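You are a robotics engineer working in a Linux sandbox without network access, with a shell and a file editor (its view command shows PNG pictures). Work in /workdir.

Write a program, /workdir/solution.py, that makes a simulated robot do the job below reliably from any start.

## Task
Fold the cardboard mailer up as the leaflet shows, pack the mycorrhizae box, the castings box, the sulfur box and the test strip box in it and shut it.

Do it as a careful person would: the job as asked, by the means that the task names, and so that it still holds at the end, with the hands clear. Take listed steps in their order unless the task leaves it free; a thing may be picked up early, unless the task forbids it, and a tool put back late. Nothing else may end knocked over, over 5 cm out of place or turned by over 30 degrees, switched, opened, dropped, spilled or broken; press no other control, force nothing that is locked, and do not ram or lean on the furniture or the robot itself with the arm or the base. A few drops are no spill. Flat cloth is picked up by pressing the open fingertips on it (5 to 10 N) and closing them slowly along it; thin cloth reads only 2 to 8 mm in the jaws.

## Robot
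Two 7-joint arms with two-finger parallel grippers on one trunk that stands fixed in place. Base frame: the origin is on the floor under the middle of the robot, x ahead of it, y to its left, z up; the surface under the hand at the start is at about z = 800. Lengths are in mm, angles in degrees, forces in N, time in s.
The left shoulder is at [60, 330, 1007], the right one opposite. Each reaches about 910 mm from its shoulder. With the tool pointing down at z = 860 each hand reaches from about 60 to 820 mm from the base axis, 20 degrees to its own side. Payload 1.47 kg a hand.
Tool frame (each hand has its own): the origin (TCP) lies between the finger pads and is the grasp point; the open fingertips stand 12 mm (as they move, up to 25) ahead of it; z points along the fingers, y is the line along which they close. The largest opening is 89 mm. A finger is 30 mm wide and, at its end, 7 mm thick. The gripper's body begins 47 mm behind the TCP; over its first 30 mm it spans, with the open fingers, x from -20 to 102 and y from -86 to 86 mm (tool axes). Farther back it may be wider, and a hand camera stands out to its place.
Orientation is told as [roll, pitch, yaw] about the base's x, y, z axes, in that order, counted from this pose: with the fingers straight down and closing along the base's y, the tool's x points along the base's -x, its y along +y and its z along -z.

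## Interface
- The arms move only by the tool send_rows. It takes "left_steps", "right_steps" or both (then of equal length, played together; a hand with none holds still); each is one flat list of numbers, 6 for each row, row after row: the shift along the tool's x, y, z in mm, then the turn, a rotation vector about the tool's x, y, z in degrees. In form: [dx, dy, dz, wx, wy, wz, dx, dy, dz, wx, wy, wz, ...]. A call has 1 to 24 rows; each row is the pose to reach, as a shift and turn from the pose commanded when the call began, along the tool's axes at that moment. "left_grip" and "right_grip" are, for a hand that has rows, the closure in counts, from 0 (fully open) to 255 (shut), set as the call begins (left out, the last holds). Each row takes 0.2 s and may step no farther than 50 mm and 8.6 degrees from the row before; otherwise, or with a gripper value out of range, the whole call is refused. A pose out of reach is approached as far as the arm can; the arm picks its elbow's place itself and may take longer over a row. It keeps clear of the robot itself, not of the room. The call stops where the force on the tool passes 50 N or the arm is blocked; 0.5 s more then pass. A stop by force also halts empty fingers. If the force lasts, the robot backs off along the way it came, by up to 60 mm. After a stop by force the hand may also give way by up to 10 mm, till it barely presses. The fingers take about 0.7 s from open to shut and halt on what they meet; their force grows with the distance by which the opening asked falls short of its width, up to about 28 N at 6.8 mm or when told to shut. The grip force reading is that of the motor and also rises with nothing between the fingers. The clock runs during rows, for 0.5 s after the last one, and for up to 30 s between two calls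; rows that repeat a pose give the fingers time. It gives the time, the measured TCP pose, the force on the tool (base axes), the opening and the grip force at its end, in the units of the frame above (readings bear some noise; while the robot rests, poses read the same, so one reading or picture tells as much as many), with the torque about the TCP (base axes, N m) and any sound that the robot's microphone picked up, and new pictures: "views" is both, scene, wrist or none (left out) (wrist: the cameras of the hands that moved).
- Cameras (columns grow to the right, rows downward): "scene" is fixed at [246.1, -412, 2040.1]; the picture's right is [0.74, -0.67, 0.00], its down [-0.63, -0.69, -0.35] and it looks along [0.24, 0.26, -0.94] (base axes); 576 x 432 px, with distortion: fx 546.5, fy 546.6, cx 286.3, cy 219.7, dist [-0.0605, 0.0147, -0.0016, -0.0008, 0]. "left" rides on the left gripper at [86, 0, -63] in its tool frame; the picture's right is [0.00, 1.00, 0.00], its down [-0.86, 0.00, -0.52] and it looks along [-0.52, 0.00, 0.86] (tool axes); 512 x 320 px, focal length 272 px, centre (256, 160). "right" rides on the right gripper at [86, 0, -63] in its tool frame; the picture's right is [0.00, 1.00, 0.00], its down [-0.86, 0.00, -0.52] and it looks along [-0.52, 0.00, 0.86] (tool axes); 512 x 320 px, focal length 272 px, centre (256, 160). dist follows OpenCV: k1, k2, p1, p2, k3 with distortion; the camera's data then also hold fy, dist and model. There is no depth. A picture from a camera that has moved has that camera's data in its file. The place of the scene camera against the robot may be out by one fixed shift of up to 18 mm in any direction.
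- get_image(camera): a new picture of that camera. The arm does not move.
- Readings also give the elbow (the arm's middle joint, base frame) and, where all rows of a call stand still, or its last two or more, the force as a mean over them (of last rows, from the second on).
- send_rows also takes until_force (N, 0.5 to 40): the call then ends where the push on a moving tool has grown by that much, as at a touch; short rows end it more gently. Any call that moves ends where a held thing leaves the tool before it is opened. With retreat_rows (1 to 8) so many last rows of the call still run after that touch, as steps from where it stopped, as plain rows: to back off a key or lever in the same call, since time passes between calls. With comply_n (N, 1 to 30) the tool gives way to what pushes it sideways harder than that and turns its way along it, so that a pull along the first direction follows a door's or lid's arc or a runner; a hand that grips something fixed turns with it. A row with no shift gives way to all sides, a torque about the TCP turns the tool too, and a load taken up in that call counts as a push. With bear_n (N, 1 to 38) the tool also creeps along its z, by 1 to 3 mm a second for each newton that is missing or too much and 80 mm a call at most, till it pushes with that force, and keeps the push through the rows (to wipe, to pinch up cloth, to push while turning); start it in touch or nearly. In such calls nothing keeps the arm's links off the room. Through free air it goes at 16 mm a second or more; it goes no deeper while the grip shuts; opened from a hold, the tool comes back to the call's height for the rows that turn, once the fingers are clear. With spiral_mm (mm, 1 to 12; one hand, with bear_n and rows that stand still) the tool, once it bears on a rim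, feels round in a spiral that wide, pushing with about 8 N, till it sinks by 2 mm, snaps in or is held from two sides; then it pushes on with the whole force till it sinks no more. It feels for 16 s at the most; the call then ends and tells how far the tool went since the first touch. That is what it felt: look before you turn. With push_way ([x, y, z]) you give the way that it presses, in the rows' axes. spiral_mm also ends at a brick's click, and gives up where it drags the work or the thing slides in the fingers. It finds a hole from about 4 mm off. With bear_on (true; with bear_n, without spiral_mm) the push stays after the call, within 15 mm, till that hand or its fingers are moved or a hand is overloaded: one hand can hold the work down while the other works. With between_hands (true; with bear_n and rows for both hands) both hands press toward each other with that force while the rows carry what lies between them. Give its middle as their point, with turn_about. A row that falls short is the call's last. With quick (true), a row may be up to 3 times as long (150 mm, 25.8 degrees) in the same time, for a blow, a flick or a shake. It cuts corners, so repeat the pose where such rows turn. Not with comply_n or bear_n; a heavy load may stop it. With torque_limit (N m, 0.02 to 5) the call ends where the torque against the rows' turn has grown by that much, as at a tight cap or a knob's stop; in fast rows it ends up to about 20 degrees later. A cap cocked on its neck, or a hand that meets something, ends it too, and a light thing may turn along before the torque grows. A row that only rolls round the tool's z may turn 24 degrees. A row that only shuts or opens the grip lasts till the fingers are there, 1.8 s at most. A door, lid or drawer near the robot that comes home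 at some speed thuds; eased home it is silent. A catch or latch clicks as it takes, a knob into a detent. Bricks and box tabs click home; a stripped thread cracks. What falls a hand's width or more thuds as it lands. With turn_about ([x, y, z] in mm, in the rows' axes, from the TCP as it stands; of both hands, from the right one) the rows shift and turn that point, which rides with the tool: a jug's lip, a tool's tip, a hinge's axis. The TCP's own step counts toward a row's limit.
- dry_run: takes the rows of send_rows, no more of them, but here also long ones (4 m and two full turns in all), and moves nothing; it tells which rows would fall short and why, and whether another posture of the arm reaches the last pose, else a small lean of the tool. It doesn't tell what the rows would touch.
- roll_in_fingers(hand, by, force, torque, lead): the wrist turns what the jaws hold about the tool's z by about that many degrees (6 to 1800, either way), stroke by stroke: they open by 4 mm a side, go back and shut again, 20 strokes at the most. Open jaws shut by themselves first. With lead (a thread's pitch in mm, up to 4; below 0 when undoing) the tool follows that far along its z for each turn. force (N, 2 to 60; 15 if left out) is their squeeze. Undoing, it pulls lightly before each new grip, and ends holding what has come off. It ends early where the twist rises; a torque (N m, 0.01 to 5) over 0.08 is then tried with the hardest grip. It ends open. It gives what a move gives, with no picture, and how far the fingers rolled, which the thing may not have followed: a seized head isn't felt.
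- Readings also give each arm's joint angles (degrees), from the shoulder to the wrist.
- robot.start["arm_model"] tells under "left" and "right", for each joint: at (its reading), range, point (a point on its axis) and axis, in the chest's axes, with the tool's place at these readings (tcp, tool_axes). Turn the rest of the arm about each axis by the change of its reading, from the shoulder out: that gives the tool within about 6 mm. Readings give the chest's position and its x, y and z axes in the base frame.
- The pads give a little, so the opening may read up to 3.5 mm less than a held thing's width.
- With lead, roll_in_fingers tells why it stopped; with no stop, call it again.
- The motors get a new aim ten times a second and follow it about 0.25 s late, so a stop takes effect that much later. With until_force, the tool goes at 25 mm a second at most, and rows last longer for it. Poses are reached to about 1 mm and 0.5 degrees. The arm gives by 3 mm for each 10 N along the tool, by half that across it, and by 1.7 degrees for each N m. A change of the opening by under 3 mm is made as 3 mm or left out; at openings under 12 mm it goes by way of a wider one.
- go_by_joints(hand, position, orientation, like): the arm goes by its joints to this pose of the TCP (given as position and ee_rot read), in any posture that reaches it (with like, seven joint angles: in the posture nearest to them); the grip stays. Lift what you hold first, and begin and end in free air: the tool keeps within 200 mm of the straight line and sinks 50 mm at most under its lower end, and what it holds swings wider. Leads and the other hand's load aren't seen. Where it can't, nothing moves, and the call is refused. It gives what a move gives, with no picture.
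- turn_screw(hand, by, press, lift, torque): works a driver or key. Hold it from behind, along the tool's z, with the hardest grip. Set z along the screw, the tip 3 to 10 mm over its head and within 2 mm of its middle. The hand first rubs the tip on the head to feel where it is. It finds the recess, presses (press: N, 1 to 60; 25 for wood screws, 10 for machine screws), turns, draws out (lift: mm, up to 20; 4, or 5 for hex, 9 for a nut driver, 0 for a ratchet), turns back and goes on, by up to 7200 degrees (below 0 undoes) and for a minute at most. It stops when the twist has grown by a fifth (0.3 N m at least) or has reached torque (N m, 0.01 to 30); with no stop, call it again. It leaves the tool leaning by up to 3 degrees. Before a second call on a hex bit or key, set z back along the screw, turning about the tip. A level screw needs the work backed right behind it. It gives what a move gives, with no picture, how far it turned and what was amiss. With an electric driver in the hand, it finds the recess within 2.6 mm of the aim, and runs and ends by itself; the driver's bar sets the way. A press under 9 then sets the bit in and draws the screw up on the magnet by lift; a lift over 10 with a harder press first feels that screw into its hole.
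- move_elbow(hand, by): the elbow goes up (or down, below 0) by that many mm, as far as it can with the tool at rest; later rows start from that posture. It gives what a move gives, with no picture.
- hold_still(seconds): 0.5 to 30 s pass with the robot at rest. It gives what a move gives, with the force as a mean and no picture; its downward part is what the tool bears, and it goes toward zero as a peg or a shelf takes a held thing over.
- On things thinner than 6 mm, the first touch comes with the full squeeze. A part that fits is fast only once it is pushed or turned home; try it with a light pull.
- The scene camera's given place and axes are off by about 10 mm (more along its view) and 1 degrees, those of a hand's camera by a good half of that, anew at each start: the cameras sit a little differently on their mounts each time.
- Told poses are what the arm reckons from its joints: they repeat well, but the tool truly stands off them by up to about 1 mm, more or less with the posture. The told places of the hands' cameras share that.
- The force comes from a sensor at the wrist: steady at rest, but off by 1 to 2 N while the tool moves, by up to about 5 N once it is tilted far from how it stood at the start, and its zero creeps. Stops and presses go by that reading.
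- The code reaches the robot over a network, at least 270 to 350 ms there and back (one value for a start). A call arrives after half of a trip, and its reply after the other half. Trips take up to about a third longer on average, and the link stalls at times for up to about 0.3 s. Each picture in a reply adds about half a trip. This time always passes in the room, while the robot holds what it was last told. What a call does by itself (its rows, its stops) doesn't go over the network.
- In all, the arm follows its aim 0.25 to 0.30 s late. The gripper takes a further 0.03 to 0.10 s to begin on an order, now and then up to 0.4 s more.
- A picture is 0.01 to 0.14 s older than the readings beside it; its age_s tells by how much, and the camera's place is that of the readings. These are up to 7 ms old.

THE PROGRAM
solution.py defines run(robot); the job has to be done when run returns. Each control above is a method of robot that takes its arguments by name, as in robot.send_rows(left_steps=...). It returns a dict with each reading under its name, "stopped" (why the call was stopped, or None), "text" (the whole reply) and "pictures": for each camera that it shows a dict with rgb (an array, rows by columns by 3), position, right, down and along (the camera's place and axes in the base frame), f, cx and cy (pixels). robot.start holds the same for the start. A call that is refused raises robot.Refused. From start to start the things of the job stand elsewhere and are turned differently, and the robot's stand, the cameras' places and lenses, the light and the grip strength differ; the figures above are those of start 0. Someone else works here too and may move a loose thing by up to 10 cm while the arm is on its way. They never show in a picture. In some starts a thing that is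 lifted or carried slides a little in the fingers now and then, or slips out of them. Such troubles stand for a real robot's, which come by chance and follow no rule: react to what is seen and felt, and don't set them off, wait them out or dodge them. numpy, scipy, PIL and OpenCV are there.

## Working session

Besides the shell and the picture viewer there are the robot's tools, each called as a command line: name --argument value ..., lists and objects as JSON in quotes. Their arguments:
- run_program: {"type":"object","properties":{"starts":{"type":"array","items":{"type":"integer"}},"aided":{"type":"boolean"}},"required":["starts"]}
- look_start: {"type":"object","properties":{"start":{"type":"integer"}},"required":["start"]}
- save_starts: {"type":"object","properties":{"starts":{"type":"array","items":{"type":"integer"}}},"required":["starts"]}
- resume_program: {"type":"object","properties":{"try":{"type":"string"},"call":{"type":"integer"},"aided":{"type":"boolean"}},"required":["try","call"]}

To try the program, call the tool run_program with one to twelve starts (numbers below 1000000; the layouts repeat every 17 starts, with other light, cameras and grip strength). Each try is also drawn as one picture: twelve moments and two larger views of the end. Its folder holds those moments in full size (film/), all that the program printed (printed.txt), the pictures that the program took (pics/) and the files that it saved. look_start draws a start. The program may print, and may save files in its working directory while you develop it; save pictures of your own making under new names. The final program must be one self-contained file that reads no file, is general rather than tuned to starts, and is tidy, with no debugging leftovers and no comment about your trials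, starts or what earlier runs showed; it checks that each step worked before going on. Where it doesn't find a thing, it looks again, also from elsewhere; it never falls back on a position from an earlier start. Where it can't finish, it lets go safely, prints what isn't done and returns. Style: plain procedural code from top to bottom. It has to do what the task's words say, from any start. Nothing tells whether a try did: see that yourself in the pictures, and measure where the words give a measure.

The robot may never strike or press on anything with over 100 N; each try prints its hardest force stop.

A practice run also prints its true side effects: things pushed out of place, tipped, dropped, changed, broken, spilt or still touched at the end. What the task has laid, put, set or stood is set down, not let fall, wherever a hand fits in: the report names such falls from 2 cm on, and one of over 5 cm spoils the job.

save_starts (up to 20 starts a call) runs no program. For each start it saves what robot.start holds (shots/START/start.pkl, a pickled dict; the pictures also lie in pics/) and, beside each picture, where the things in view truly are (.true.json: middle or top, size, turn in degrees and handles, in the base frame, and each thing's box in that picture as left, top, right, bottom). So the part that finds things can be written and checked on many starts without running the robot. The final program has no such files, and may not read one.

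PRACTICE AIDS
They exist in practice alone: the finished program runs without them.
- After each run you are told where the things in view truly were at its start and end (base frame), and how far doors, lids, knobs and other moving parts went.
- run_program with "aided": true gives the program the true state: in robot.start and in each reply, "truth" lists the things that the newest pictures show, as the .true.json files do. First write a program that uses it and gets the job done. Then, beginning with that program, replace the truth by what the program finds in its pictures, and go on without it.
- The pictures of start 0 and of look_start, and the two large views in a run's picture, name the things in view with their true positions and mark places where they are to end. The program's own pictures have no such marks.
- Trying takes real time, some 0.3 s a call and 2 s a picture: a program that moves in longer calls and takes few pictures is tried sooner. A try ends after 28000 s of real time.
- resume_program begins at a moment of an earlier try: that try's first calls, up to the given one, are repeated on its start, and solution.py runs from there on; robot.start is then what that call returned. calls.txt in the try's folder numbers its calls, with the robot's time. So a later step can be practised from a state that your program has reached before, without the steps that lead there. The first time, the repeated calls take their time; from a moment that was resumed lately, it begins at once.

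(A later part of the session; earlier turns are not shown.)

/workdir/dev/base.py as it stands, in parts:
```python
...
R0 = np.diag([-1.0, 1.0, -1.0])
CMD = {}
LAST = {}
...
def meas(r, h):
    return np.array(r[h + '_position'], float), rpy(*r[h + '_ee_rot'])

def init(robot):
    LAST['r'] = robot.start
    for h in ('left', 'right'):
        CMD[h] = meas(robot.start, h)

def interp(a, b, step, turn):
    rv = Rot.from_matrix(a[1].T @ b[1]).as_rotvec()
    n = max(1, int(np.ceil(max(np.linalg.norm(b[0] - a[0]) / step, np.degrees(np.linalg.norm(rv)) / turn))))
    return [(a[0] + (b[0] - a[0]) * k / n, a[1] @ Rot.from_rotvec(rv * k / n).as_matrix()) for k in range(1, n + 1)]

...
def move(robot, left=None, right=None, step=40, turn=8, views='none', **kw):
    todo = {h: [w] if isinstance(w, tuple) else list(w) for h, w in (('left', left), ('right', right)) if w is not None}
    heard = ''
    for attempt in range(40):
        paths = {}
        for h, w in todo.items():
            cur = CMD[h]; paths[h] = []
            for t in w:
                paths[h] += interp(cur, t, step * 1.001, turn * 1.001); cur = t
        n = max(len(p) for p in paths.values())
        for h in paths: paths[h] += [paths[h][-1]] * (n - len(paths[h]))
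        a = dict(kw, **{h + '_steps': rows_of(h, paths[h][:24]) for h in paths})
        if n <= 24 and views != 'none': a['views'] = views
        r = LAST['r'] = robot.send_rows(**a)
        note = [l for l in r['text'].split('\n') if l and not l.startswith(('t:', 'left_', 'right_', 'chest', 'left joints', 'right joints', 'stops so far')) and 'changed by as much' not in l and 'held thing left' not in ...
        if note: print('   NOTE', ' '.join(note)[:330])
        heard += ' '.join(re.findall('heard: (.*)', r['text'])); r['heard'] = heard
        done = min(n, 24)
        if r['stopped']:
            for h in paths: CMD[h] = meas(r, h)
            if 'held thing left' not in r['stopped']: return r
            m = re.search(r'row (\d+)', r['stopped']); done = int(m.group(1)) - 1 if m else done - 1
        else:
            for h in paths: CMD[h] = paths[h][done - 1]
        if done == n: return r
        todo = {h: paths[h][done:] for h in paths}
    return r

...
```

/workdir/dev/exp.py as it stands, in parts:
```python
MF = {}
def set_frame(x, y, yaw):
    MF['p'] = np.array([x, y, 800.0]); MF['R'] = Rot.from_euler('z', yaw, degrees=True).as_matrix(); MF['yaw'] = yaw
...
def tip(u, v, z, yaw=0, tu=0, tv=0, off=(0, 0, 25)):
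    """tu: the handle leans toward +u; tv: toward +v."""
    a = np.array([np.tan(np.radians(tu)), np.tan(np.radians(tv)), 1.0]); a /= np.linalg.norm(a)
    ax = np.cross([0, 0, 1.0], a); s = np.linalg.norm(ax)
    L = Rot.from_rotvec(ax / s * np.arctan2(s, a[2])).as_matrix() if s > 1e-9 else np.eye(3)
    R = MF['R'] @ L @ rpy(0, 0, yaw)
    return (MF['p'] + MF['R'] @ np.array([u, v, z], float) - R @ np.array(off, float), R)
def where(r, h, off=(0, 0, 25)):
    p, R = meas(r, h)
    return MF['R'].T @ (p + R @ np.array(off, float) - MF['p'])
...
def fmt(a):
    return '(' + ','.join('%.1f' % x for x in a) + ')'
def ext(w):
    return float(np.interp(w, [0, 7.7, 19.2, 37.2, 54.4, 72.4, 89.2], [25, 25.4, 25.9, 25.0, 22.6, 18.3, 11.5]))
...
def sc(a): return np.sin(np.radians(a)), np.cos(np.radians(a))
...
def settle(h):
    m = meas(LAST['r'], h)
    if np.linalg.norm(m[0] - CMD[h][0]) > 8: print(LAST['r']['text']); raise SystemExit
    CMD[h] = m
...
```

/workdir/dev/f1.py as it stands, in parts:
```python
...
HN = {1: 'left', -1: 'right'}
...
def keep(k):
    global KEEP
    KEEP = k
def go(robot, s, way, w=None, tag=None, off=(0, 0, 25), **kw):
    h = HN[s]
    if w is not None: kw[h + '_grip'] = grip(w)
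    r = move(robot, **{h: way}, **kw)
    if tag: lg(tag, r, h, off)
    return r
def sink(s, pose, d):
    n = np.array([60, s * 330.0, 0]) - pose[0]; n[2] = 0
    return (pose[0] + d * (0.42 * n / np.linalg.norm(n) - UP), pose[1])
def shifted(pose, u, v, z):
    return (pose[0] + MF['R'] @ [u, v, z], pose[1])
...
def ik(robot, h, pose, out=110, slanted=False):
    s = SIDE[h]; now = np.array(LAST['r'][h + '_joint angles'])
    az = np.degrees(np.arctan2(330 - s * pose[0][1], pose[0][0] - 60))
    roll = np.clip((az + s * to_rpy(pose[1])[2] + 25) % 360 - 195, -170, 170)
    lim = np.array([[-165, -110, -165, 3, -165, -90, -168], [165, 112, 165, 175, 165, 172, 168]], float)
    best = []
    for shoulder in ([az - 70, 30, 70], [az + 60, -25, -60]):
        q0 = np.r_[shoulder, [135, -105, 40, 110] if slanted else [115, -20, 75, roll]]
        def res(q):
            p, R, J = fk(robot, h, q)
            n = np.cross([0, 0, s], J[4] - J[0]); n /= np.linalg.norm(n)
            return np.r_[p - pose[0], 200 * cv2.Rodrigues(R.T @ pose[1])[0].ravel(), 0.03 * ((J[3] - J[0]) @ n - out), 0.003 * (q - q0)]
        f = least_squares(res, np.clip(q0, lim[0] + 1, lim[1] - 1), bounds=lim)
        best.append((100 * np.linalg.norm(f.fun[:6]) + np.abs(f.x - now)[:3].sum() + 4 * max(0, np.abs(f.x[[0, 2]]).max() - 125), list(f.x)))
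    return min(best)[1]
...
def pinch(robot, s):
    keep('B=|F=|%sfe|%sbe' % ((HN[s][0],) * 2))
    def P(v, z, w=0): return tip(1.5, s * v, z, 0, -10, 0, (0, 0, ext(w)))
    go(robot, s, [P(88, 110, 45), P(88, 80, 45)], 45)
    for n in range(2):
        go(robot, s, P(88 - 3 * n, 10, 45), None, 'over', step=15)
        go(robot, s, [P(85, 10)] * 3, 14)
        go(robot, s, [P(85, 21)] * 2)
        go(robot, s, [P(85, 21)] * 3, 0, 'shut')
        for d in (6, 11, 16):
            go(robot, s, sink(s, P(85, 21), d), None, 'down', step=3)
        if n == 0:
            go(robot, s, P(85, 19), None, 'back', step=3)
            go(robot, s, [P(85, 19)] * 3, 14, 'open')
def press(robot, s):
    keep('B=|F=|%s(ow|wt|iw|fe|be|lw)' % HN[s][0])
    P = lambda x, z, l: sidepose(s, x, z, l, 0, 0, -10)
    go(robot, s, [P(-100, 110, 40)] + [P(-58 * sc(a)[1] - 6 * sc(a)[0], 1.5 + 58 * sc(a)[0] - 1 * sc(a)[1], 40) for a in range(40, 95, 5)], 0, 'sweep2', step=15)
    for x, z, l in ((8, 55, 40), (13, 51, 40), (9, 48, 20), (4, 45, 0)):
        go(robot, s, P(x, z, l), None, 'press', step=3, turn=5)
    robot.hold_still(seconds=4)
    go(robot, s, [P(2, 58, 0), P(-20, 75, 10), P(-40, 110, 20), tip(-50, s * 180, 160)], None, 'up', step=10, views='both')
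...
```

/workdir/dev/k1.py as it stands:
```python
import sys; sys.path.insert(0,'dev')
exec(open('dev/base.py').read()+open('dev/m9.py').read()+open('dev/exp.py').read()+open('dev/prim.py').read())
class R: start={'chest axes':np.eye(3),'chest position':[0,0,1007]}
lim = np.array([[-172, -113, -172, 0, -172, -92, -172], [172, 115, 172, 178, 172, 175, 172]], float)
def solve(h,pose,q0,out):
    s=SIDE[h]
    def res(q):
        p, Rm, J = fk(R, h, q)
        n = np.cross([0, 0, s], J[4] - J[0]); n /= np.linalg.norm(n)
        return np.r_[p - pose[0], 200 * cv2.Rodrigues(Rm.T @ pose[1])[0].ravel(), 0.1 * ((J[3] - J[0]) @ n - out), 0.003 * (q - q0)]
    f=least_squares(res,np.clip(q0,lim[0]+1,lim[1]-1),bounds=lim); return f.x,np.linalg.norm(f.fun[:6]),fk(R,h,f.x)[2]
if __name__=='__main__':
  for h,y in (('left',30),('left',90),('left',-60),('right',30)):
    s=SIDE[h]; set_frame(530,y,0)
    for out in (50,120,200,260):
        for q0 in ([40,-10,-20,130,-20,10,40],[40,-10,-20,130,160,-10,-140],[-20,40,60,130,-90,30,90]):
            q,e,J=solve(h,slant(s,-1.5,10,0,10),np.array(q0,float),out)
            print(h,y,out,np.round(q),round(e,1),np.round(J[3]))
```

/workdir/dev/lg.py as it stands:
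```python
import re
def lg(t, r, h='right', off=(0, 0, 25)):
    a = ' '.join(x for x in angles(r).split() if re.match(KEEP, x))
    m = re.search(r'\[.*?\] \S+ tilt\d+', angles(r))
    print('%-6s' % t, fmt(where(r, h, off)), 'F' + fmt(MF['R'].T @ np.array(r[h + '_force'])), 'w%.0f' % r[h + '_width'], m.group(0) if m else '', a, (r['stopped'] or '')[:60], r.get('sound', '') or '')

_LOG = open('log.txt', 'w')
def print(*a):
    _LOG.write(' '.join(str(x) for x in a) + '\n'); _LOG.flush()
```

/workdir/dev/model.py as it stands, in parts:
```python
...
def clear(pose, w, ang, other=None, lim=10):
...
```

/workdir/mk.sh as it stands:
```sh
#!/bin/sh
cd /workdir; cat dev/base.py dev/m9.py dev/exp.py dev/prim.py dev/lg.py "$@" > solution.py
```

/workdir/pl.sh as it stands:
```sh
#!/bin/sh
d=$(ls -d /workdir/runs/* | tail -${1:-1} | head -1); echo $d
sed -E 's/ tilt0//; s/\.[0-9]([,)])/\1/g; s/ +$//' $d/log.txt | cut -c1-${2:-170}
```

```bash
cd /workdir; python3 - <<'E'
s=open('dev/base.py').read()
s=s.replace("            for h in paths: CMD[h] = paths[h][done - 1]\n","""            for h in paths:
                CMD[h] = paths[h][done - 1]
                d = CMD[h][0] - meas(r, h)[0]; f = np.array(r[h + '_force'])
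                if np.linalg.norm(d) > 3 + np.linalg.norm(f):
                    print('   resync', h, np.round(d, 1), f); CMD[h] = meas(r, h)
""")
open('dev/base.py','w').write(s)
s=open('dev/f1.py').read()
s=s.replace("100 * np.linalg.norm(f.fun[:6]) +","100 * np.linalg.norm(f.fun[:7]) +")
old=s[s.index("        for d in (6, 11, 16):"):s.index("def press(")]
new='''        z0 = where(LAST['r'], HN[s])[2]; d = 8; want = (8.5, 7.2)[n]
        for k in range(6):
            left = want - (z0 - where(LAST['r'], HN[s])[2])
            if left < 0.5 or LAST['r'][HN[s] + '_force'][2] > 28: break
            d += min(left * 1.1, 6)
            go(robot, s, sink(s, P(85, 21), d), None, 'down', step=3)
        if n == 0:
            go(robot, s, [meas(LAST['r'], HN[s])] * 2)
            go(robot, s, [CMD[HN[s]]] * 3, 14, 'open')
'''
s=s.replace(old,new).replace("        go(robot, s, P(88 - 3 * n, 10, 45), None, 'over', step=15)\n","        if n == 0: go(robot, s, P(88, 10, 45), None, 'over', step=15)\n")
open('dev/f1.py','w').write(s)
E
cat > dev/f2.py <<'E'
def pose_at(p, yaw, lean, w):
    # fingertips' middle at p (base frame); the handle leans toward the camera's side
    R = Rot.from_euler('yz', [-lean, yaw], degrees=True).as_matrix() @ R0
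    return (np.array(p, float) - R[:, 2] * ext(w), R)
def boxes(r):
    return ' '.join('%s(%s %d t%d)' % (t['name'][:4], fmt(MF['R'].T @ (np.array(t['centre']) - MF['p'])), (t['yaw'] - MF['yaw']) % 180, t['tilt']) for t in r['truth'] if t['name'].endswith(' box') and 'centre' in t)
def pack(robot, s, name, u, lean):
    keep('B=|F=|LID')
    T = {t['name']: t for t in robot.start['truth'] if 'centre' in t}[name]
    x, y, _ = T['centre']; yaw = T['yaw'] + s * 90
    low = 15 * np.sin(np.radians(lean))
    G = lambda z, w=62: pose_at([x, y, 800 + z + low], yaw, lean, w)
    go(robot, s, [G(140), G(40)], 78)
    go(robot, s, G(8), None, 'at', step=10)
    go(robot, s, [G(8)] * 4, 57, 'grip')
    go(robot, s, G(130), None, 'lift', step=25)
    P = lambda u, v, z: pose_at(MF['p'] + MF['R'] @ [u, s * v, z + low], MF['yaw'], lean, 62)
    go(robot, s, [P(-40, 190, 130), P(-20, 25, 110), P(u, 25, 75)], None, 'over', step=25, views='both')
    go(robot, s, [P(u, 27, 40), P(u, 34, 34), P(u, 34, 24)], None, 'down', step=6)
    r = go(robot, s, [P(u, 34, 24)] * 3, 67, 'open')
    r = go(robot, s, [P(u, 32, 32), P(u, 25, 45), P(u - 15, 25, 110), P(-50, 180, 150)], None, 'out', step=15, views='both'); print(boxes(r))
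E
cat > dev/t1.py <<'E'
def run(robot):
    init(robot); set_frame(511.3, 28.4, 1.2)
    print([t for t in robot.start['truth'] if t['name'].endswith(' box')][:2])
    pack(robot, 1, 'mycorrhizae box', 27, 20); pack(robot, -1, 'sulfur box', 27, 20)
    pack(robot, 1, 'castings box', -15, 6); pack(robot, -1, 'test strip box', -15, 6)
E
./mk.sh dev/f1.py dev/f2.py dev/t1.py
```

```text
(no output)
```

resume_program --try "058_start9" --call 171 --aided true

```text
start 9: the program ran to its end; ended at 577 s after 32 calls; force stops 0; side effects: none; picture: runs/059_start9/film.png
truly, at the start (base frame, mm): cardboard mailer middle [599.0, 67.0, 801.0], turned -100.0 degrees; mycorrhizae box middle [522.0, 305.0, 810.0], turned -31.0 degrees; cardboard mailer inside top [603.0, 66.0, 803.0], turned -100.0 degrees; castings box middle [617.0, 309.0, 810.0], turned -9.0 degrees; sulfur box middle [499.0, -262.0, 810.0], turned 16.0 degrees; test strip box middle [615.0, -255.0, 810.0], turned 11.0 degrees; cardboard mailer right front ear middle [505.0, -26.0, 801.0], turned to -0.0 degrees (shut 90.0, open 0.0); cardboard mailer right inner wall middle [569.0, -105.0, 801.0], turned to -0.0 degrees (shut 90.0, open 0.0); cardboard mailer right wall top middle [574.0, -76.0, 801.0], turned to -0.0 degrees (shut 90.0, open 0.0); cardboard mailer right outer wall middle [579.0, -47.0, 801.0], turned to -0.0 degrees (shut 90.0, open 0.0); cardboard mailer front wall middle [522.0, 80.0, 801.0], turned to 0.0 degrees (shut 90.0, open 0.0); cardboard mailer right back ear middle [656.0, -52.0, 801.0], turned to 0.0 degrees (shut 90.0, open 0.0); cardboard mailer back wall middle [676.0, 53.0, 801.0], turned to -0.0 degrees (shut 90.0, open 0.0); cardboard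 mailer left front ear middle [542.0, 185.0, 801.0], turned to -0.0 degrees (shut 90.0, open 0.0); cardboard mailer right lid wing middle [735.0, -55.0, 801.0], turned to 0.0 degrees (shut 90.0, open 0.0); cardboard mailer lid middle [751.0, 40.0, 801.0], turned to -0.0 degrees (shut 90.0, open 0.0)
truly, at the end (base frame, mm): cardboard mailer middle [510.0, 26.0, 801.0], turned -89.0 degrees; mycorrhizae box middle [536.0, 59.0, 813.0], turned -89.0 degrees; cardboard mailer inside top [514.0, 26.0, 803.0], turned -89.0 degrees; castings box middle [496.0, 59.0, 813.0], turned -90.0 degrees; sulfur box middle [538.0, -7.0, 813.0], turned 90.0 degrees; test strip box middle [496.0, -8.0, 813.0], turned 92.0 degrees; cardboard mailer right lid wing middle [564.0, -69.0, 905.0], turned to 0.1 degrees (shut 90.0, open 0.0); cardboard mailer left lid wing middle [560.0, 123.0, 905.0], turned to 1.3 degrees (shut 90.0, open 0.0); cardboard mailer right wall top middle [512.0, -59.0, 855.0], turned to 86.0 degrees (shut 90.0, open 0.0); cardboard mailer left wall top middle [509.0, 111.0, 855.0], turned to 81.1 degrees (shut 90.0, open 0.0); cardboard mailer right outer wall middle [512.0, -62.0, 828.0], turned to 89.5 degrees (shut 90.0, open 0.0); cardboard mailer left outer wall middle [509.0, 115.0, 828.0], turned to 89.5 degrees (shut 90.0, open 0.0); cardboard mailer right inner wall middle [512.0, -55.0, 829.0], turned to 93.2 degrees (shut 90.0, open 0.0); cardboard mailer left inner wall middle [509.0, 108.0, 830.0], turned to 98.0 degrees (shut 90.0, open 0.0); cardboard mailer tuck flap middle [562.0, 27.0, 977.0], turned to -0.0 degrees (shut 90.0, open 0.0); cardboard mailer lid middle [562.0, 27.0, 904.0], turned to 0.6 degrees (shut 90.0, open 0.0)
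truly, parts that move: cardboard mailer right front ear turns from 90 (shut) to 0 (open) degrees: -0 at the start, -3.3 to 163.6 on the way, 89.4 at the end; cardboard mailer right inner wall turns from 90 (shut) to 0 (open) degrees: -0 at the start, -0 to 108.2 on the way, 93.2 at the end; cardboard mailer right wall top turns from 90 (shut) to 0 (open) degrees: -0 at the start, -0.3 to 91 on the way, 86 at the end; cardboard mailer right outer wall turns from 90 (shut) to 0 (open) degrees: -0 at the start, -0 to 94.5 on the way, 89.5 at the end; cardboard mailer front wall turns from 90 (shut) to 0 (open) degrees: 0 at the start, 0 to 136.1 on the way, 89.3 at the end; cardboard mailer right back ear turns from 90 (shut) to 0 (open) degrees: 0 at the start, -10 to 145.7 on the way, 89.4 at the end; cardboard mailer back wall turns from 90 (shut) to 0 (open) degrees: -0 at the start, -0 to 100.8 on the way, 89.4 at the end; cardboard mailer left front ear turns from 90 (shut) to 0 (open) degrees: -0 at the start, -3.3 to 144.7 on the way, 89.4 at the end
```

```bash
cd /workdir; ./pl.sh 1 400| head -60
```

```text
/workdir/runs/059_start9
[{'name': 'mycorrhizae box', 'centre': [522, 305, 810.0], 'size': [62, 38, 20.0], 'yaw': -31, 'tilt': 0, 'foot_top_z': [800, 820.0]}, {'name': 'castings box', 'centre': [617, 309, 810.0], 'size': [62, 38, 20.0], 'yaw': -9, 'tilt': 0, 'foot_top_z': [800, 820.0]}]
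at     (18,276,10) F(0,-0,-0) w77 [512, 28, 801] 1
grip   (18,276,10) F(0,-0,0) w61 [512, 28, 801] 1
lift   (18,276,132) F(0,-0,-0) w61 [512, 28, 801] 1 LID=0.8
over   (27,24,76) F(0,0,-0) w61 [512, 28, 801] 1 B=89.3 F=89.3 LID=0.8
down   (26,32,25) F(0,-0,-0) w61 [512, 28, 801] 1 B=89.3 F=89.3 LID=0.8
open   (26,33,25) F(0,0,-0) w66 [511, 30, 801] 1 B=89.3 F=89.3 LID=0.8
out    (-48,179,151) F(0,-0,-0) w66 [511, 30, 801] 1
myco((26,34,13) 89 t0) cast((111,278,10) 169 t0) sulf((-18,-290,10) 14 t0) test((97,-285,10) 9 t0)
at     (-18,-292,8) F(0,-0,-0) w77 [511, 30, 801] 1
grip   (-18,-292,9) F(0,-0,0) w61 [511, 30, 801] 1
lift   (-18,-292,130) F(0,-0,-1) w61 [511, 30, 801] 1 F=89.3 LID=0.8
over   (29,-26,74) F(0,-0,-0) w61 [511, 30, 801] 1 B=89.3 F=89.3 LID=0.8
down   (28,-35,23) F(0,-0,-1) w61 [511, 29, 801] 1 B=89.3 F=89.3 LID=0.8
open   (29,-35,24) F(0,0,-0) w66 [511, 26, 801] 1 B=89.3 F=89.3 LID=0.7
out    (-48,-180,150) F(-0,-0,-0) w66 [511, 26, 801] 1
myco((26,31,13) 89 t0) cast((111,278,10) 169 t0) sulf((27,-35,13) 88 t0) test((97,-285,10) 9 t0)
at     (112,277,6) F(0,0,-0) w77 [511, 26, 801] 1 LID=0.7
grip   (112,277,6) F(-1,0,2) w61 [511, 26, 801] 1 LID=0.7
lift   (111,277,127) F(0,0,-0) w61 [511, 26, 801] 1 F=89.3 LID=0.7
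over   (-15,24,73) F(-0,0,-0) w61 [511, 26, 801] 1 B=89.3 F=89.3 LID=0.7
down   (-14,33,22) F(0,0,-0) w61 [511, 26, 801] 1 B=89.3 F=89.3 LID=0.7
open   (-15,33,22) F(0,-0,-0) w66 [511, 29, 801] 1 B=89.4 F=89.3 LID=0.6
out    (-49,179,148) F(0,-0,-0) w66 [511, 29, 801] 1
myco((25,33,13) 89 t0) cast((-14,33,13) 88 t0) sulf((26,-33,13) 87 t0) test((97,-285,10) 9 t0)
at     (96,-287,3) F(0,-0,-0) w78 [511, 29, 801] 1 LID=0.6
grip   (96,-287,4) F(0,-0,0) w61 [511, 29, 801] 1 LID=0.6
lift   (98,-287,126) F(0,-0,-0) w61 [511, 29, 801] 1 F=89.3 LID=0.6
over   (-13,-26,71) F(0,-0,-0) w61 [511, 29, 801] 1 B=89.4 F=89.3 LID=0.6
down   (-14,-35,21) F(0,-0,-0) w61 [511, 29, 801] 1 B=89.4 F=89.3 LID=0.6
open   (-14,-35,20) F(0,0,-0) w66 [510, 26, 801] 1 B=89.4 F=89.3 LID=0.6
out    (-49,-181,147) F(0,-0,-0) w66 [510, 26, 801] 1 LID=0.6
myco((25,30,13) 89 t0) cast((-14,30,13) 88 t0) sulf((26,-36,13) 88 t0) test((-16,-36,13) 90 t0)
```

```bash
cd /workdir; cat > dev/f3.py <<'E'
def turned(pose, centre, axis, a):
    Q = Rot.from_rotvec(MF['R'] @ np.array(axis, float) * np.radians(a)).as_matrix(); c = MF['p'] + MF['R'] @ np.array(centre, float)
    return c + Q @ (pose[0] - c), Q @ pose[1]
def touch(pose, ref, normal):
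    # backs the closed fingers off along the normal till their foremost corner lies where ref was
    n = MF['R'] @ np.array(normal, float); m = pose[1].T @ n
    return pose[0] + n * (np.array(ref) @ m + 15 * abs(m[0]) + 7 * abs(m[1]) - 25 * m[2]), pose[1]
def tuckpose(s, a=0, lid=0, back=0):
    p = tip(51.5, s * (30 + back * 0.707), 175 + back * 0.707, s * 90, 0, s * 45)
    return turned(turned(p, (51.5, 0, 153.7), (0, -1, 0), a), (51.5, 0, 54.5), (0, -1, 0), lid)
def wingpose(s, a, d=30, gap=1.5):
    sn, c = sc(a); n = np.array([c, s * sn, 0]); q = np.array([51.5, s * 77, 122]) + d * np.array([-sn, s * c, 0]) + gap * n
    p = turned(tip(*q, s * 90, 0, s * 55, (15, 0, 25)), q, (0, 0, s), np.interp(a, [0, 150], [-18, 55]))
    return touch(p, (15, 0, 25), n)
def tuckpoint(s, lid, a, d, lean=28, gap=1.5):
    sn, c = sc(lid); q = np.array([51.5 - 99.2 * sn, 0, 54.5 + 99.2 * c]); sn, c = sc(lid + a)
    n = np.array([c, 0, sn]); q = q + d * np.array([-sn, 0, c]) + gap * n
    ref = (0, -s * 7, 25)
    return touch(tip(*q, s * 90, -lean, 0, ref), ref, n)
E
cat > dev/c2.py <<'E'
import sys; sys.path.insert(0,'dev')
exec(open('dev/k1.py').read().split("if __name__")[0]); exec(open('dev/f3.py').read())
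from model import clear
s=-1; q={'left':np.array([-40,30,70,115,-20,75,-60.]),'right':np.array([-40,30,70,115,-20,75,-60.])}
def J(h,fn):
    o=''
    for y in (-80,90):
        set_frame(515,y,0); x,e,P=solve(h,fn(),q[h],120); o+=' %s %.0f'%(np.round(x).astype(int),e)
    q[h]=x; set_frame(0,0,0); return o
box=dict(F=90,B=90,**{a+b:90 for a in 'lr' for b in ('fe','be','ow','wt','iw')})
set_frame(0,0,0)
for a in (0,30,60,90,120,150):
    print('wing',a,clear(wingpose(s,a),0,dict(box,rlw=a),(tuckpose(-s),3),9),J('right',lambda:wingpose(s,a)))
H=(tip(-25,85,25,0,-12,0),10); print(clear(H,10,dict(box,rlw=85,llw=85)))
for a,l in ((0,0),(30,0),(60,-5),(90,-10),(110,-10),(120,-15)):
    print('tuck',a,clear(tuckpose(s,a,l),3,dict(box,rlw=85,llw=85,TUCK=a,LID=l),H,12),J('right',lambda:tuckpose(s,a,l)))
H=(tip(51,0,57,90,5,0),0); print(clear(H,0,dict(box,rlw=85,llw=85,LID=50,TUCK=60)))
q['right']=np.array([-40,30,70,115,-20,75,-60.])
for l,a,d in ((0,62,12),(45,62,12),(45,62,34),(52,85,34),(58,108,34),(66,106,34)):
    print('in',l,a,np.round(tuckpoint(s,l,a,d)[0]-[0,0,800]),clear(tuckpoint(s,l,a,d),0,dict(box,rlw=85,llw=85,TUCK=a,LID=l),H if l>0 else None,12),J('right',lambda:tuckpoint(s,l,a,d)))
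E
python3 dev/c2.py
```

```text
wing 0 fing-/rlw=-0 fing+/rlw=7  [ -51   47   59   95   14   73 -110] 0 [ -32   47   58   96   19   58 -103] 0
wing 30 fing-/rlw=-0 fing+/rlw=6  [ -62   35   64  114   28   58 -112] 0 [ -40   35   63  115   36   41 -106] 0
wing 60 fing-/rlw=-0 fing+/rlw=5  [ -78   27   79  131   43   42 -113] 0 [ -48   29   74  127   55   23 -110] 0
wing 90 fing-/rlw=-0 fing+/rlw=3  [  89  -25  -82  142   62   25 -116] 0 [ -45   27   82  129   89    5 -128] 0
wing 120 fing-/rlw=0 fing+/rlw=1  [ -87   26  106  142   98    7 -134] 0 [ -24   18   62  120  151    2 -172] 1
wing 150 fing+/rlw=0 fing-/rlw=1  [  99  -15  -78  135  152    5 -172] 1 [  56   12  -18  117  172    4 -167] 4Traceback (most recent call last):
  File "/workdir/dev/c2.py", line 14, in <module>
    H=(tip(-25,85,25,0,-12,0),10); print(clear(H,10,dict(box,rlw=85,llw=85)))
                                         ~~~~~^^^^^^^^^^^^^^^^^^^^^^^^^^^^^^
  File "/workdir/dev/model.py", line 66, in clear
    p, R = pose; p = p - [0, 0, 800]; T = frames(ang); res = []
                     ~~^~~~~~~~~~~~~
TypeError: unsupported operand type(s) for -: 'tuple' and 'list'
```

```bash
cd /workdir; sed -i 's/\[0, 150\], \[-18, 55\]/[0, 60, 150], [-18, 5, 18]/' dev/f3.py; sed -i 's/print(clear(H,10/print(clear(H[0],10/; s/print(clear(H,0/print(clear(H[0],0/' dev/c2.py; python3 dev/c2.py
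```

```text
wing 0 fing-/rlw=-0 fing+/rlw=7  [ -51   47   59   95   14   73 -110] 0 [ -32   47   58   96   19   58 -103] 0
wing 30 fing-/rlw=-0 fing+/rlw=6  [ -60   37   62  111   26   61 -112] 0 [ -39   37   61  112   33   44 -106] 0
wing 60 fing-/rlw=-0 fing+/rlw=4  [ -72   29   73  126   37   48 -113] 0 [ -45   31   70  124   47   30 -108] 0
wing 90 fing-/rlw=0 fing+/rlw=1  [ -77   27   80  131   43   42 -113] 0 [ -44   29   73  127   55   23 -109] 0
wing 120 fing+/rlw=-0 fing-/rlw=2  [ -78   26   84  134   48   36 -113] 0 [ -41   29   74  127   61   17 -111] 0
wing 150 fing+/rlw=0 fing-/rlw=5  [ -77   26   86  135   54   30 -113] 0 [ -37   29   73  126   68   11 -113] 0
fing-/liw=0 fing+/low=0 fing-/lwt=2 fing+/lwt=2 fing-/F=3 fing+/lfe=3 fing-/lfe=4 fing+/F=6 fing-/low=7 fing+/liw=7 knuck-/lwt=10 knuck+/lwt=10
tuck 0 fing+/TUCK=-0 fing-/TUCK=0 knuck+/TUCK=5 knuck-/TUCK=5 fing+/LID=10 fing-/LID=10  [-61  30  79 113  18  50 -88] 0 [-31  36  69 105  10  38 -70] 0
tuck 30 fing+/TUCK=-0 fing-/TUCK=0 knuck+/TUCK=5 knuck-/TUCK=5 fing-/LID=10 fing+/LID=10  [ -86   26  105  136   43   20 -128] 0 [-39  28  79 127  20   1 -96] 0
tuck 60 fing+/TUCK=-0 fing-/TUCK=0 knuck+/TUCK=5 knuck-/TUCK=6 fing-/LID=9 fing+/LID=9  [-64  28  66 142 -65 -31 -53] 0 [-26  30  63 137  -5 -33 -90] 0
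tuck 90 fing+/TUCK=-0 fing-/TUCK=0 knuck+/TUCK=5 knuck-/TUCK=6 fing-/LID=9 fing+/LID=9  [-39  36  44 147 -44 -62 -97] 0 [  -5   41   42  135  -12  -64 -106] 0
tuck 110 fing+/TUCK=-0 fing-/TUCK=0 knuck-/rlw=2 knuck+/TUCK=5 fing-/LID=6 knuck-/TUCK=6 fing+/LID=9 body/rlw=10 fing-/rlw=10  [ -25   50   31  139  -48  -82 -115] 0 [   4   54   33  126  -22  -82 -119] 0
tuck 120 knuck-/rlw=-1 fing+/TUCK=-0 fing-/TUCK=0 fing-/LID=3 knuck+/TUCK=5 body/rlw=6 knuck-/TUCK=6 fing+/LID=8 fing-/rlw=10 fing+/rlw=11  [ -23   54   29  134  -51  -85 -118] 0 [   4   58   32  121  -26  -84 -123] 0
fing+/LID=-1 fing-/LID=0 fing-/B=2 fing+/B=2
in 0 62 [ 29.  -0. 190.] fing-/TUCK=-0 fing+/TUCK=6 knuck-/TUCK=12  [-56  27  96 120 -58  53 -21] 0 [ -6  40  72  93 -67  70 -10] 0
in 45 62 [-49.  -0. 144.] fing-/TUCK=-0 fing+/TUCK=1 fing+/LID=12  [-71  26 112 136 -62  48 -10] 0 [ -9  33  74 109 -66  63   1] 0
in 45 62 [-70.  -0. 137.] fing-/TUCK=0 fing+/TUCK=1  [-75  27 117 139 -62  48  -7] 0 [-10  31  76 112 -66  62   4] 0
in 52 85 [-69.  -0. 111.] fing+/TUCK=-0 fing-/TUCK=2  [-69  26 110 140 -67  45  -3] 0 [ -7  32  71 113 -68  60   6] 0
in 58 108 [-60.  -0.  93.] fing+/TUCK=-0 fing-/TUCK=5  [-62  25 102 140 -70  44  -1] 0 [ -5  34  68 113 -70  58   7] 0
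in 66 106 [-63.  -0.  80.] fing+/TUCK=-0 fing-/F=2 fing+/F=4 fing-/TUCK=6 knuck+/TUCK=11 knuck+/LID=12  [-60  25  98 140 -73  43   1] 0 [ -4  34  66 113 -71  57   9] 0
```

```bash
cd /workdir; python3 - <<'E'
s=open('dev/f3.py').read()
s=s.replace("p = tip(51.5, s * (30 + back * 0.707), 175 + back * 0.707, s * 90, 0, s * 45)","p = tip(51.5, s * (32 + back * 0.79), 176 + back * 0.62, s * 90, 0, s * 52)")
s+='''
def J(s): print('      ', np.round(LAST['r'][HN[s] + '_joint angles']).astype(int))
def park(s): return tip(-40, s * 230, 170, s * 45)
def take_tuck(robot, s):
    go(robot, s, [tuckpose(s, back=120), tuckpose(s, back=60)], 36); settle(HN[s])
    go(robot, s, tuckpose(s), None, step=15)
    go(robot, s, [tuckpose(s)] * 4, 0, 'clamp'); J(s)
def drop_tuck(robot, s, a=0):
    go(robot, s, [CMD[HN[s]]] * 3, 36)
    go(robot, s, [tuckpose(s, a, back=60), tuckpose(s, a, back=130)], None, 'drop', step=20)
def wing(robot, s):
    p = wingpose(s, 0, gap=14)
    go(robot, s, [shifted(p, 0, s * 80, 50), shifted(p, 0, s * 30, 15)], 0); settle(HN[s])
    go(robot, s, [p] + [wingpose(s, a) for a in range(0, 31, 10)], None, 'wing', step=10)
    go(robot, s, [wingpose(s, a) for a in range(40, 91, 10)], None, 'wing', step=10)
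    go(robot, s, [wingpose(s, a) for a in range(100, 151, 10)], None, 'wing', step=10, views='both'); J(s)
    robot.hold_still(seconds=8)
    go(robot, s, [wingpose(s, a) for a in range(140, 59, -20)] + [shifted(wingpose(s, 60), 0, s * 70, 40)], None, 'rel', step=15, views='both')
def clamp2(robot, s):
    def P(z, w=0): return tip(-22, s * 85, z, 0, -12, 0, (0, 0, ext(w)))
    go(robot, s, [shifted(P(130), -40, s * 80, 0), shifted(P(80), -30, 0, 0), shifted(P(60), -8, 0, 0)], 24); settle(HN[s])
    go(robot, s, P(30), None, 'over', step=15)
    go(robot, s, [P(30)] * 4, 0, 'shut')
    go(robot, s, sink(s, P(30), 12), None, 'bear', step=4)
def crease(robot, s):
    keep('LID|TUCK|llw|rlw')
    take_tuck(robot, -s); wing(robot, s)
    drop_tuck(robot, -s); take_tuck(robot, s); wing(robot, -s)
    clamp2(robot, -s)
    for A in (range(8, 41, 8), range(48, 81, 8), (88, 96, 104)):
        go(robot, s, [tuckpose(s, a, -a / 9) for a in A], None, 'tuck', views='both'); J(s)
    robot.hold_still(seconds=8)
    go(robot, s, [tuckpose(s, a) for a in (90, 80, 70, 62)], None, 'back')
    drop_tuck(robot, s, 62)
    p = meas(LAST['r'], HN[-s]); go(robot, -s, [p] * 2); go(robot, -s, [p] * 3, 22); settle(HN[-s])
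    go(robot, -s, [shifted(p, -8, 0, 35), shifted(p, -35, 0, 55), shifted(p, -50, -s * 110, 130)], None, 'free', views='both')
'''
open('dev/f3.py','w').write(s)
E
cat > dev/t1.py <<'E'
def run(robot):
    init(robot); set_frame(510.3, 26, 1.2)
    crease(robot, -1)
E
./mk.sh dev/f1.py dev/f2.py dev/f3.py dev/t1.py; tail -1 runs/059_start9/calls.txt
```

```text
203 576.6 s send_rows
```

resume_program --try "059_start9" --call 203 --aided true

```text
start 9: the program ran to its end; ended at 672 s after 34 calls; force stops 0; side effects: none; picture: runs/060_start9/film.png
truly, at the start (base frame, mm): cardboard mailer middle [599.0, 67.0, 801.0], turned -100.0 degrees; mycorrhizae box middle [522.0, 305.0, 810.0], turned -31.0 degrees; cardboard mailer inside top [603.0, 66.0, 803.0], turned -100.0 degrees; castings box middle [617.0, 309.0, 810.0], turned -9.0 degrees; sulfur box middle [499.0, -262.0, 810.0], turned 16.0 degrees; test strip box middle [615.0, -255.0, 810.0], turned 11.0 degrees; cardboard mailer right front ear middle [505.0, -26.0, 801.0], turned to -0.0 degrees (shut 90.0, open 0.0); cardboard mailer right inner wall middle [569.0, -105.0, 801.0], turned to -0.0 degrees (shut 90.0, open 0.0); cardboard mailer right wall top middle [574.0, -76.0, 801.0], turned to -0.0 degrees (shut 90.0, open 0.0); cardboard mailer right outer wall middle [579.0, -47.0, 801.0], turned to -0.0 degrees (shut 90.0, open 0.0); cardboard mailer front wall middle [522.0, 80.0, 801.0], turned to 0.0 degrees (shut 90.0, open 0.0); cardboard mailer right back ear middle [656.0, -52.0, 801.0], turned to 0.0 degrees (shut 90.0, open 0.0); cardboard mailer back wall middle [676.0, 53.0, 801.0], turned to -0.0 degrees (shut 90.0, open 0.0); cardboard mailer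 left front ear middle [542.0, 185.0, 801.0], turned to -0.0 degrees (shut 90.0, open 0.0); cardboard mailer right lid wing middle [735.0, -55.0, 801.0], turned to 0.0 degrees (shut 90.0, open 0.0); cardboard mailer lid middle [751.0, 40.0, 801.0], turned to -0.0 degrees (shut 90.0, open 0.0)
truly, at the end (base frame, mm): cardboard mailer middle [510.0, 24.0, 801.0], turned -89.0 degrees; mycorrhizae box middle [535.0, 57.0, 813.0], turned -88.0 degrees; cardboard mailer inside top [514.0, 24.0, 803.0], turned -89.0 degrees; castings box middle [478.0, 221.0, 810.0], turned -86.0 degrees; sulfur box middle [538.0, -9.0, 813.0], turned 90.0 degrees; test strip box middle [495.0, -10.0, 813.0], turned 91.0 degrees; cardboard mailer right lid wing middle [544.0, -55.0, 905.0], turned to 82.0 degrees (shut 90.0, open 0.0); cardboard mailer right wall top middle [512.0, -61.0, 855.0], turned to 86.1 degrees (shut 90.0, open 0.0); cardboard mailer left lid wing middle [540.0, 103.0, 905.0], turned to 85.2 degrees (shut 90.0, open 0.0); cardboard mailer tuck flap middle [541.0, 25.0, 966.0], turned to 57.4 degrees (shut 90.0, open 0.0); cardboard mailer left wall top middle [508.0, 109.0, 855.0], turned to 84.3 degrees (shut 90.0, open 0.0); cardboard mailer right front ear middle [483.0, -62.0, 827.0], turned to 89.4 degrees (shut 90.0, open 0.0); cardboard mailer right outer wall middle [512.0, -65.0, 828.0], turned to 89.5 degrees (shut 90.0, open 0.0); cardboard mailer right inner wall middle [512.0, -58.0, 829.0], turned to 93.1 degrees (shut 90.0, open 0.0); cardboard mailer left outer wall middle [508.0, 112.0, 828.0], turned to 89.5 degrees (shut 90.0, open 0.0); cardboard mailer left inner wall middle [508.0, 105.0, 829.0], turned to 94.9 degrees (shut 90.0, open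 0.0)
truly, parts that move: cardboard mailer right front ear turns from 90 (shut) to 0 (open) degrees: -0 at the start, -0 to 89.4 on the way, 89.4 at the end; cardboard mailer right inner wall turns from 90 (shut) to 0 (open) degrees: -0 at the start, -0 to 93.1 on the way, 93.1 at the end; cardboard mailer right wall top turns from 90 (shut) to 0 (open) degrees: -0 at the start, -0 to 86.2 on the way, 86.1 at the end; cardboard mailer right outer wall turns from 90 (shut) to 0 (open) degrees: -0 at the start, -0 to 89.5 on the way, 89.5 at the end; cardboard mailer front wall turns from 90 (shut) to 0 (open) degrees: 0 at the start, 0 to 89.5 on the way, 89.5 at the end; cardboard mailer right back ear turns from 90 (shut) to 0 (open) degrees: 0 at the start, 0 to 89.4 on the way, 89.4 at the end; cardboard mailer back wall turns from 90 (shut) to 0 (open) degrees: -0 at the start, -0 to 90.1 on the way, 89.5 at the end; cardboard mailer left front ear turns from 90 (shut) to 0 (open) degrees: -0 at the start, -0 to 89.5 on the way, 89.5 at the end
```

```bash
cd /workdir; ./pl.sh 1 300| head -60
```

```text
/workdir/runs/060_start9
clamp  (52,31,176) F(-0,-0,-0) w3 [511, 26, 801] 1 LID=0.9 llw=1.3
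       [ 123  -31 -102  116   27   43  -92]
wing   (44,-115,109) F(3,0,-0) w0 [508, 27, 802] 0 llw=1.3 rlw=17.8
wing   (19,-89,108) F(1,-2,-0) w0 [507, 28, 802] 0 LID=-1.5 TUCK=1.5 llw=1.3 rlw=83.2
wing   (27,-62,108) F(-0,-2,-0) w0 [508, 28, 802] 1 LID=-1 TUCK=1.5 llw=1.3 rlw=141.7
       [120 -45 -95 136  20   7 -82]
rel    (27,-174,149) F(0,-0,-0) w0 [512, 25, 802] 1 LID=0.9 llw=1.3 rlw=84.1
drop   (51,134,256) F(-0,0,-0) w36 [512, 26, 801] 1 LID=0.9 llw=1.3 rlw=84.1
clamp  (50,-31,175) F(0,-0,-0) w3 [512, 26, 802] 1 LID=1.4 TUCK=-1.2 llw=1.3 rlw=84.1
       [ 131  -42 -100  113   11   38  -79]
wing   (44,115,110) F(2,0,1) w0 [506, 24, 802] 3 llw=14.9 rlw=84.1
wing   (20,89,109) F(0,2,0) w0 [505, 23, 802] 2 LID=-1.8 TUCK=1.5 llw=81.8 rlw=84.1
wing   (27,63,109) F(-1,2,-0) w0 [508, 24, 802] 1 LID=-1.3 TUCK=1.2 llw=141.9 rlw=84.1
       [109 -39 -90 139  38  12 -98]
rel    (27,175,150) F(0,0,-0) w0 [509, 25, 802] 1 llw=85.2 rlw=84.1
over   (-21,84,30) F(0,-0,-0) w24 [509, 25, 802] 1 llw=85.2 rlw=84.1
shut   (-21,84,30) F(-0,1,0) w10 [509, 25, 802] 1 llw=85.2 rlw=84.1
bear   (-21,84,30) F(-0,2,22) w10 [509, 25, 802] 1 llw=85.2 rlw=84.1
tuck   (43,-31,171) F(-1,-1,0) w3 [510, 25, 802] 1 LID=-1.2 TUCK=37.3 llw=85.2 rlw=84.1
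       [ 122  -46  -91  136    4   -1 -102]
tuck   (43,-31,160) F(-1,-2,2) w3 [510, 25, 802] 2 LID=-4.6 TUCK=77.2 llw=85.2 rlw=84.1
       [ 132  -59 -105  144  -18  -38 -125]
tuck   (42,-30,153) F(-9,-4,8) w3 [512, 25, 801] 2 LID=3.7 TUCK=94 llw=85.2 rlw=84
       [ 138  -71 -115  141  -37  -51 -140]
back   (30,-30,164) F(0,2,2) w3 [513, 25, 801] 3 LID=3.7 TUCK=59 llw=85.2 rlw=82
drop   (-41,-133,202) F(0,-0,-0) w36 [511, 24, 802] 1 LID=1.4 TUCK=57.4 llw=85.2 rlw=82
free   (-72,193,159) F(-0,0,-0) w22 [510, 24, 801] 1 LID=1.4 TUCK=57.4 llw=85.2 rlw=82
```

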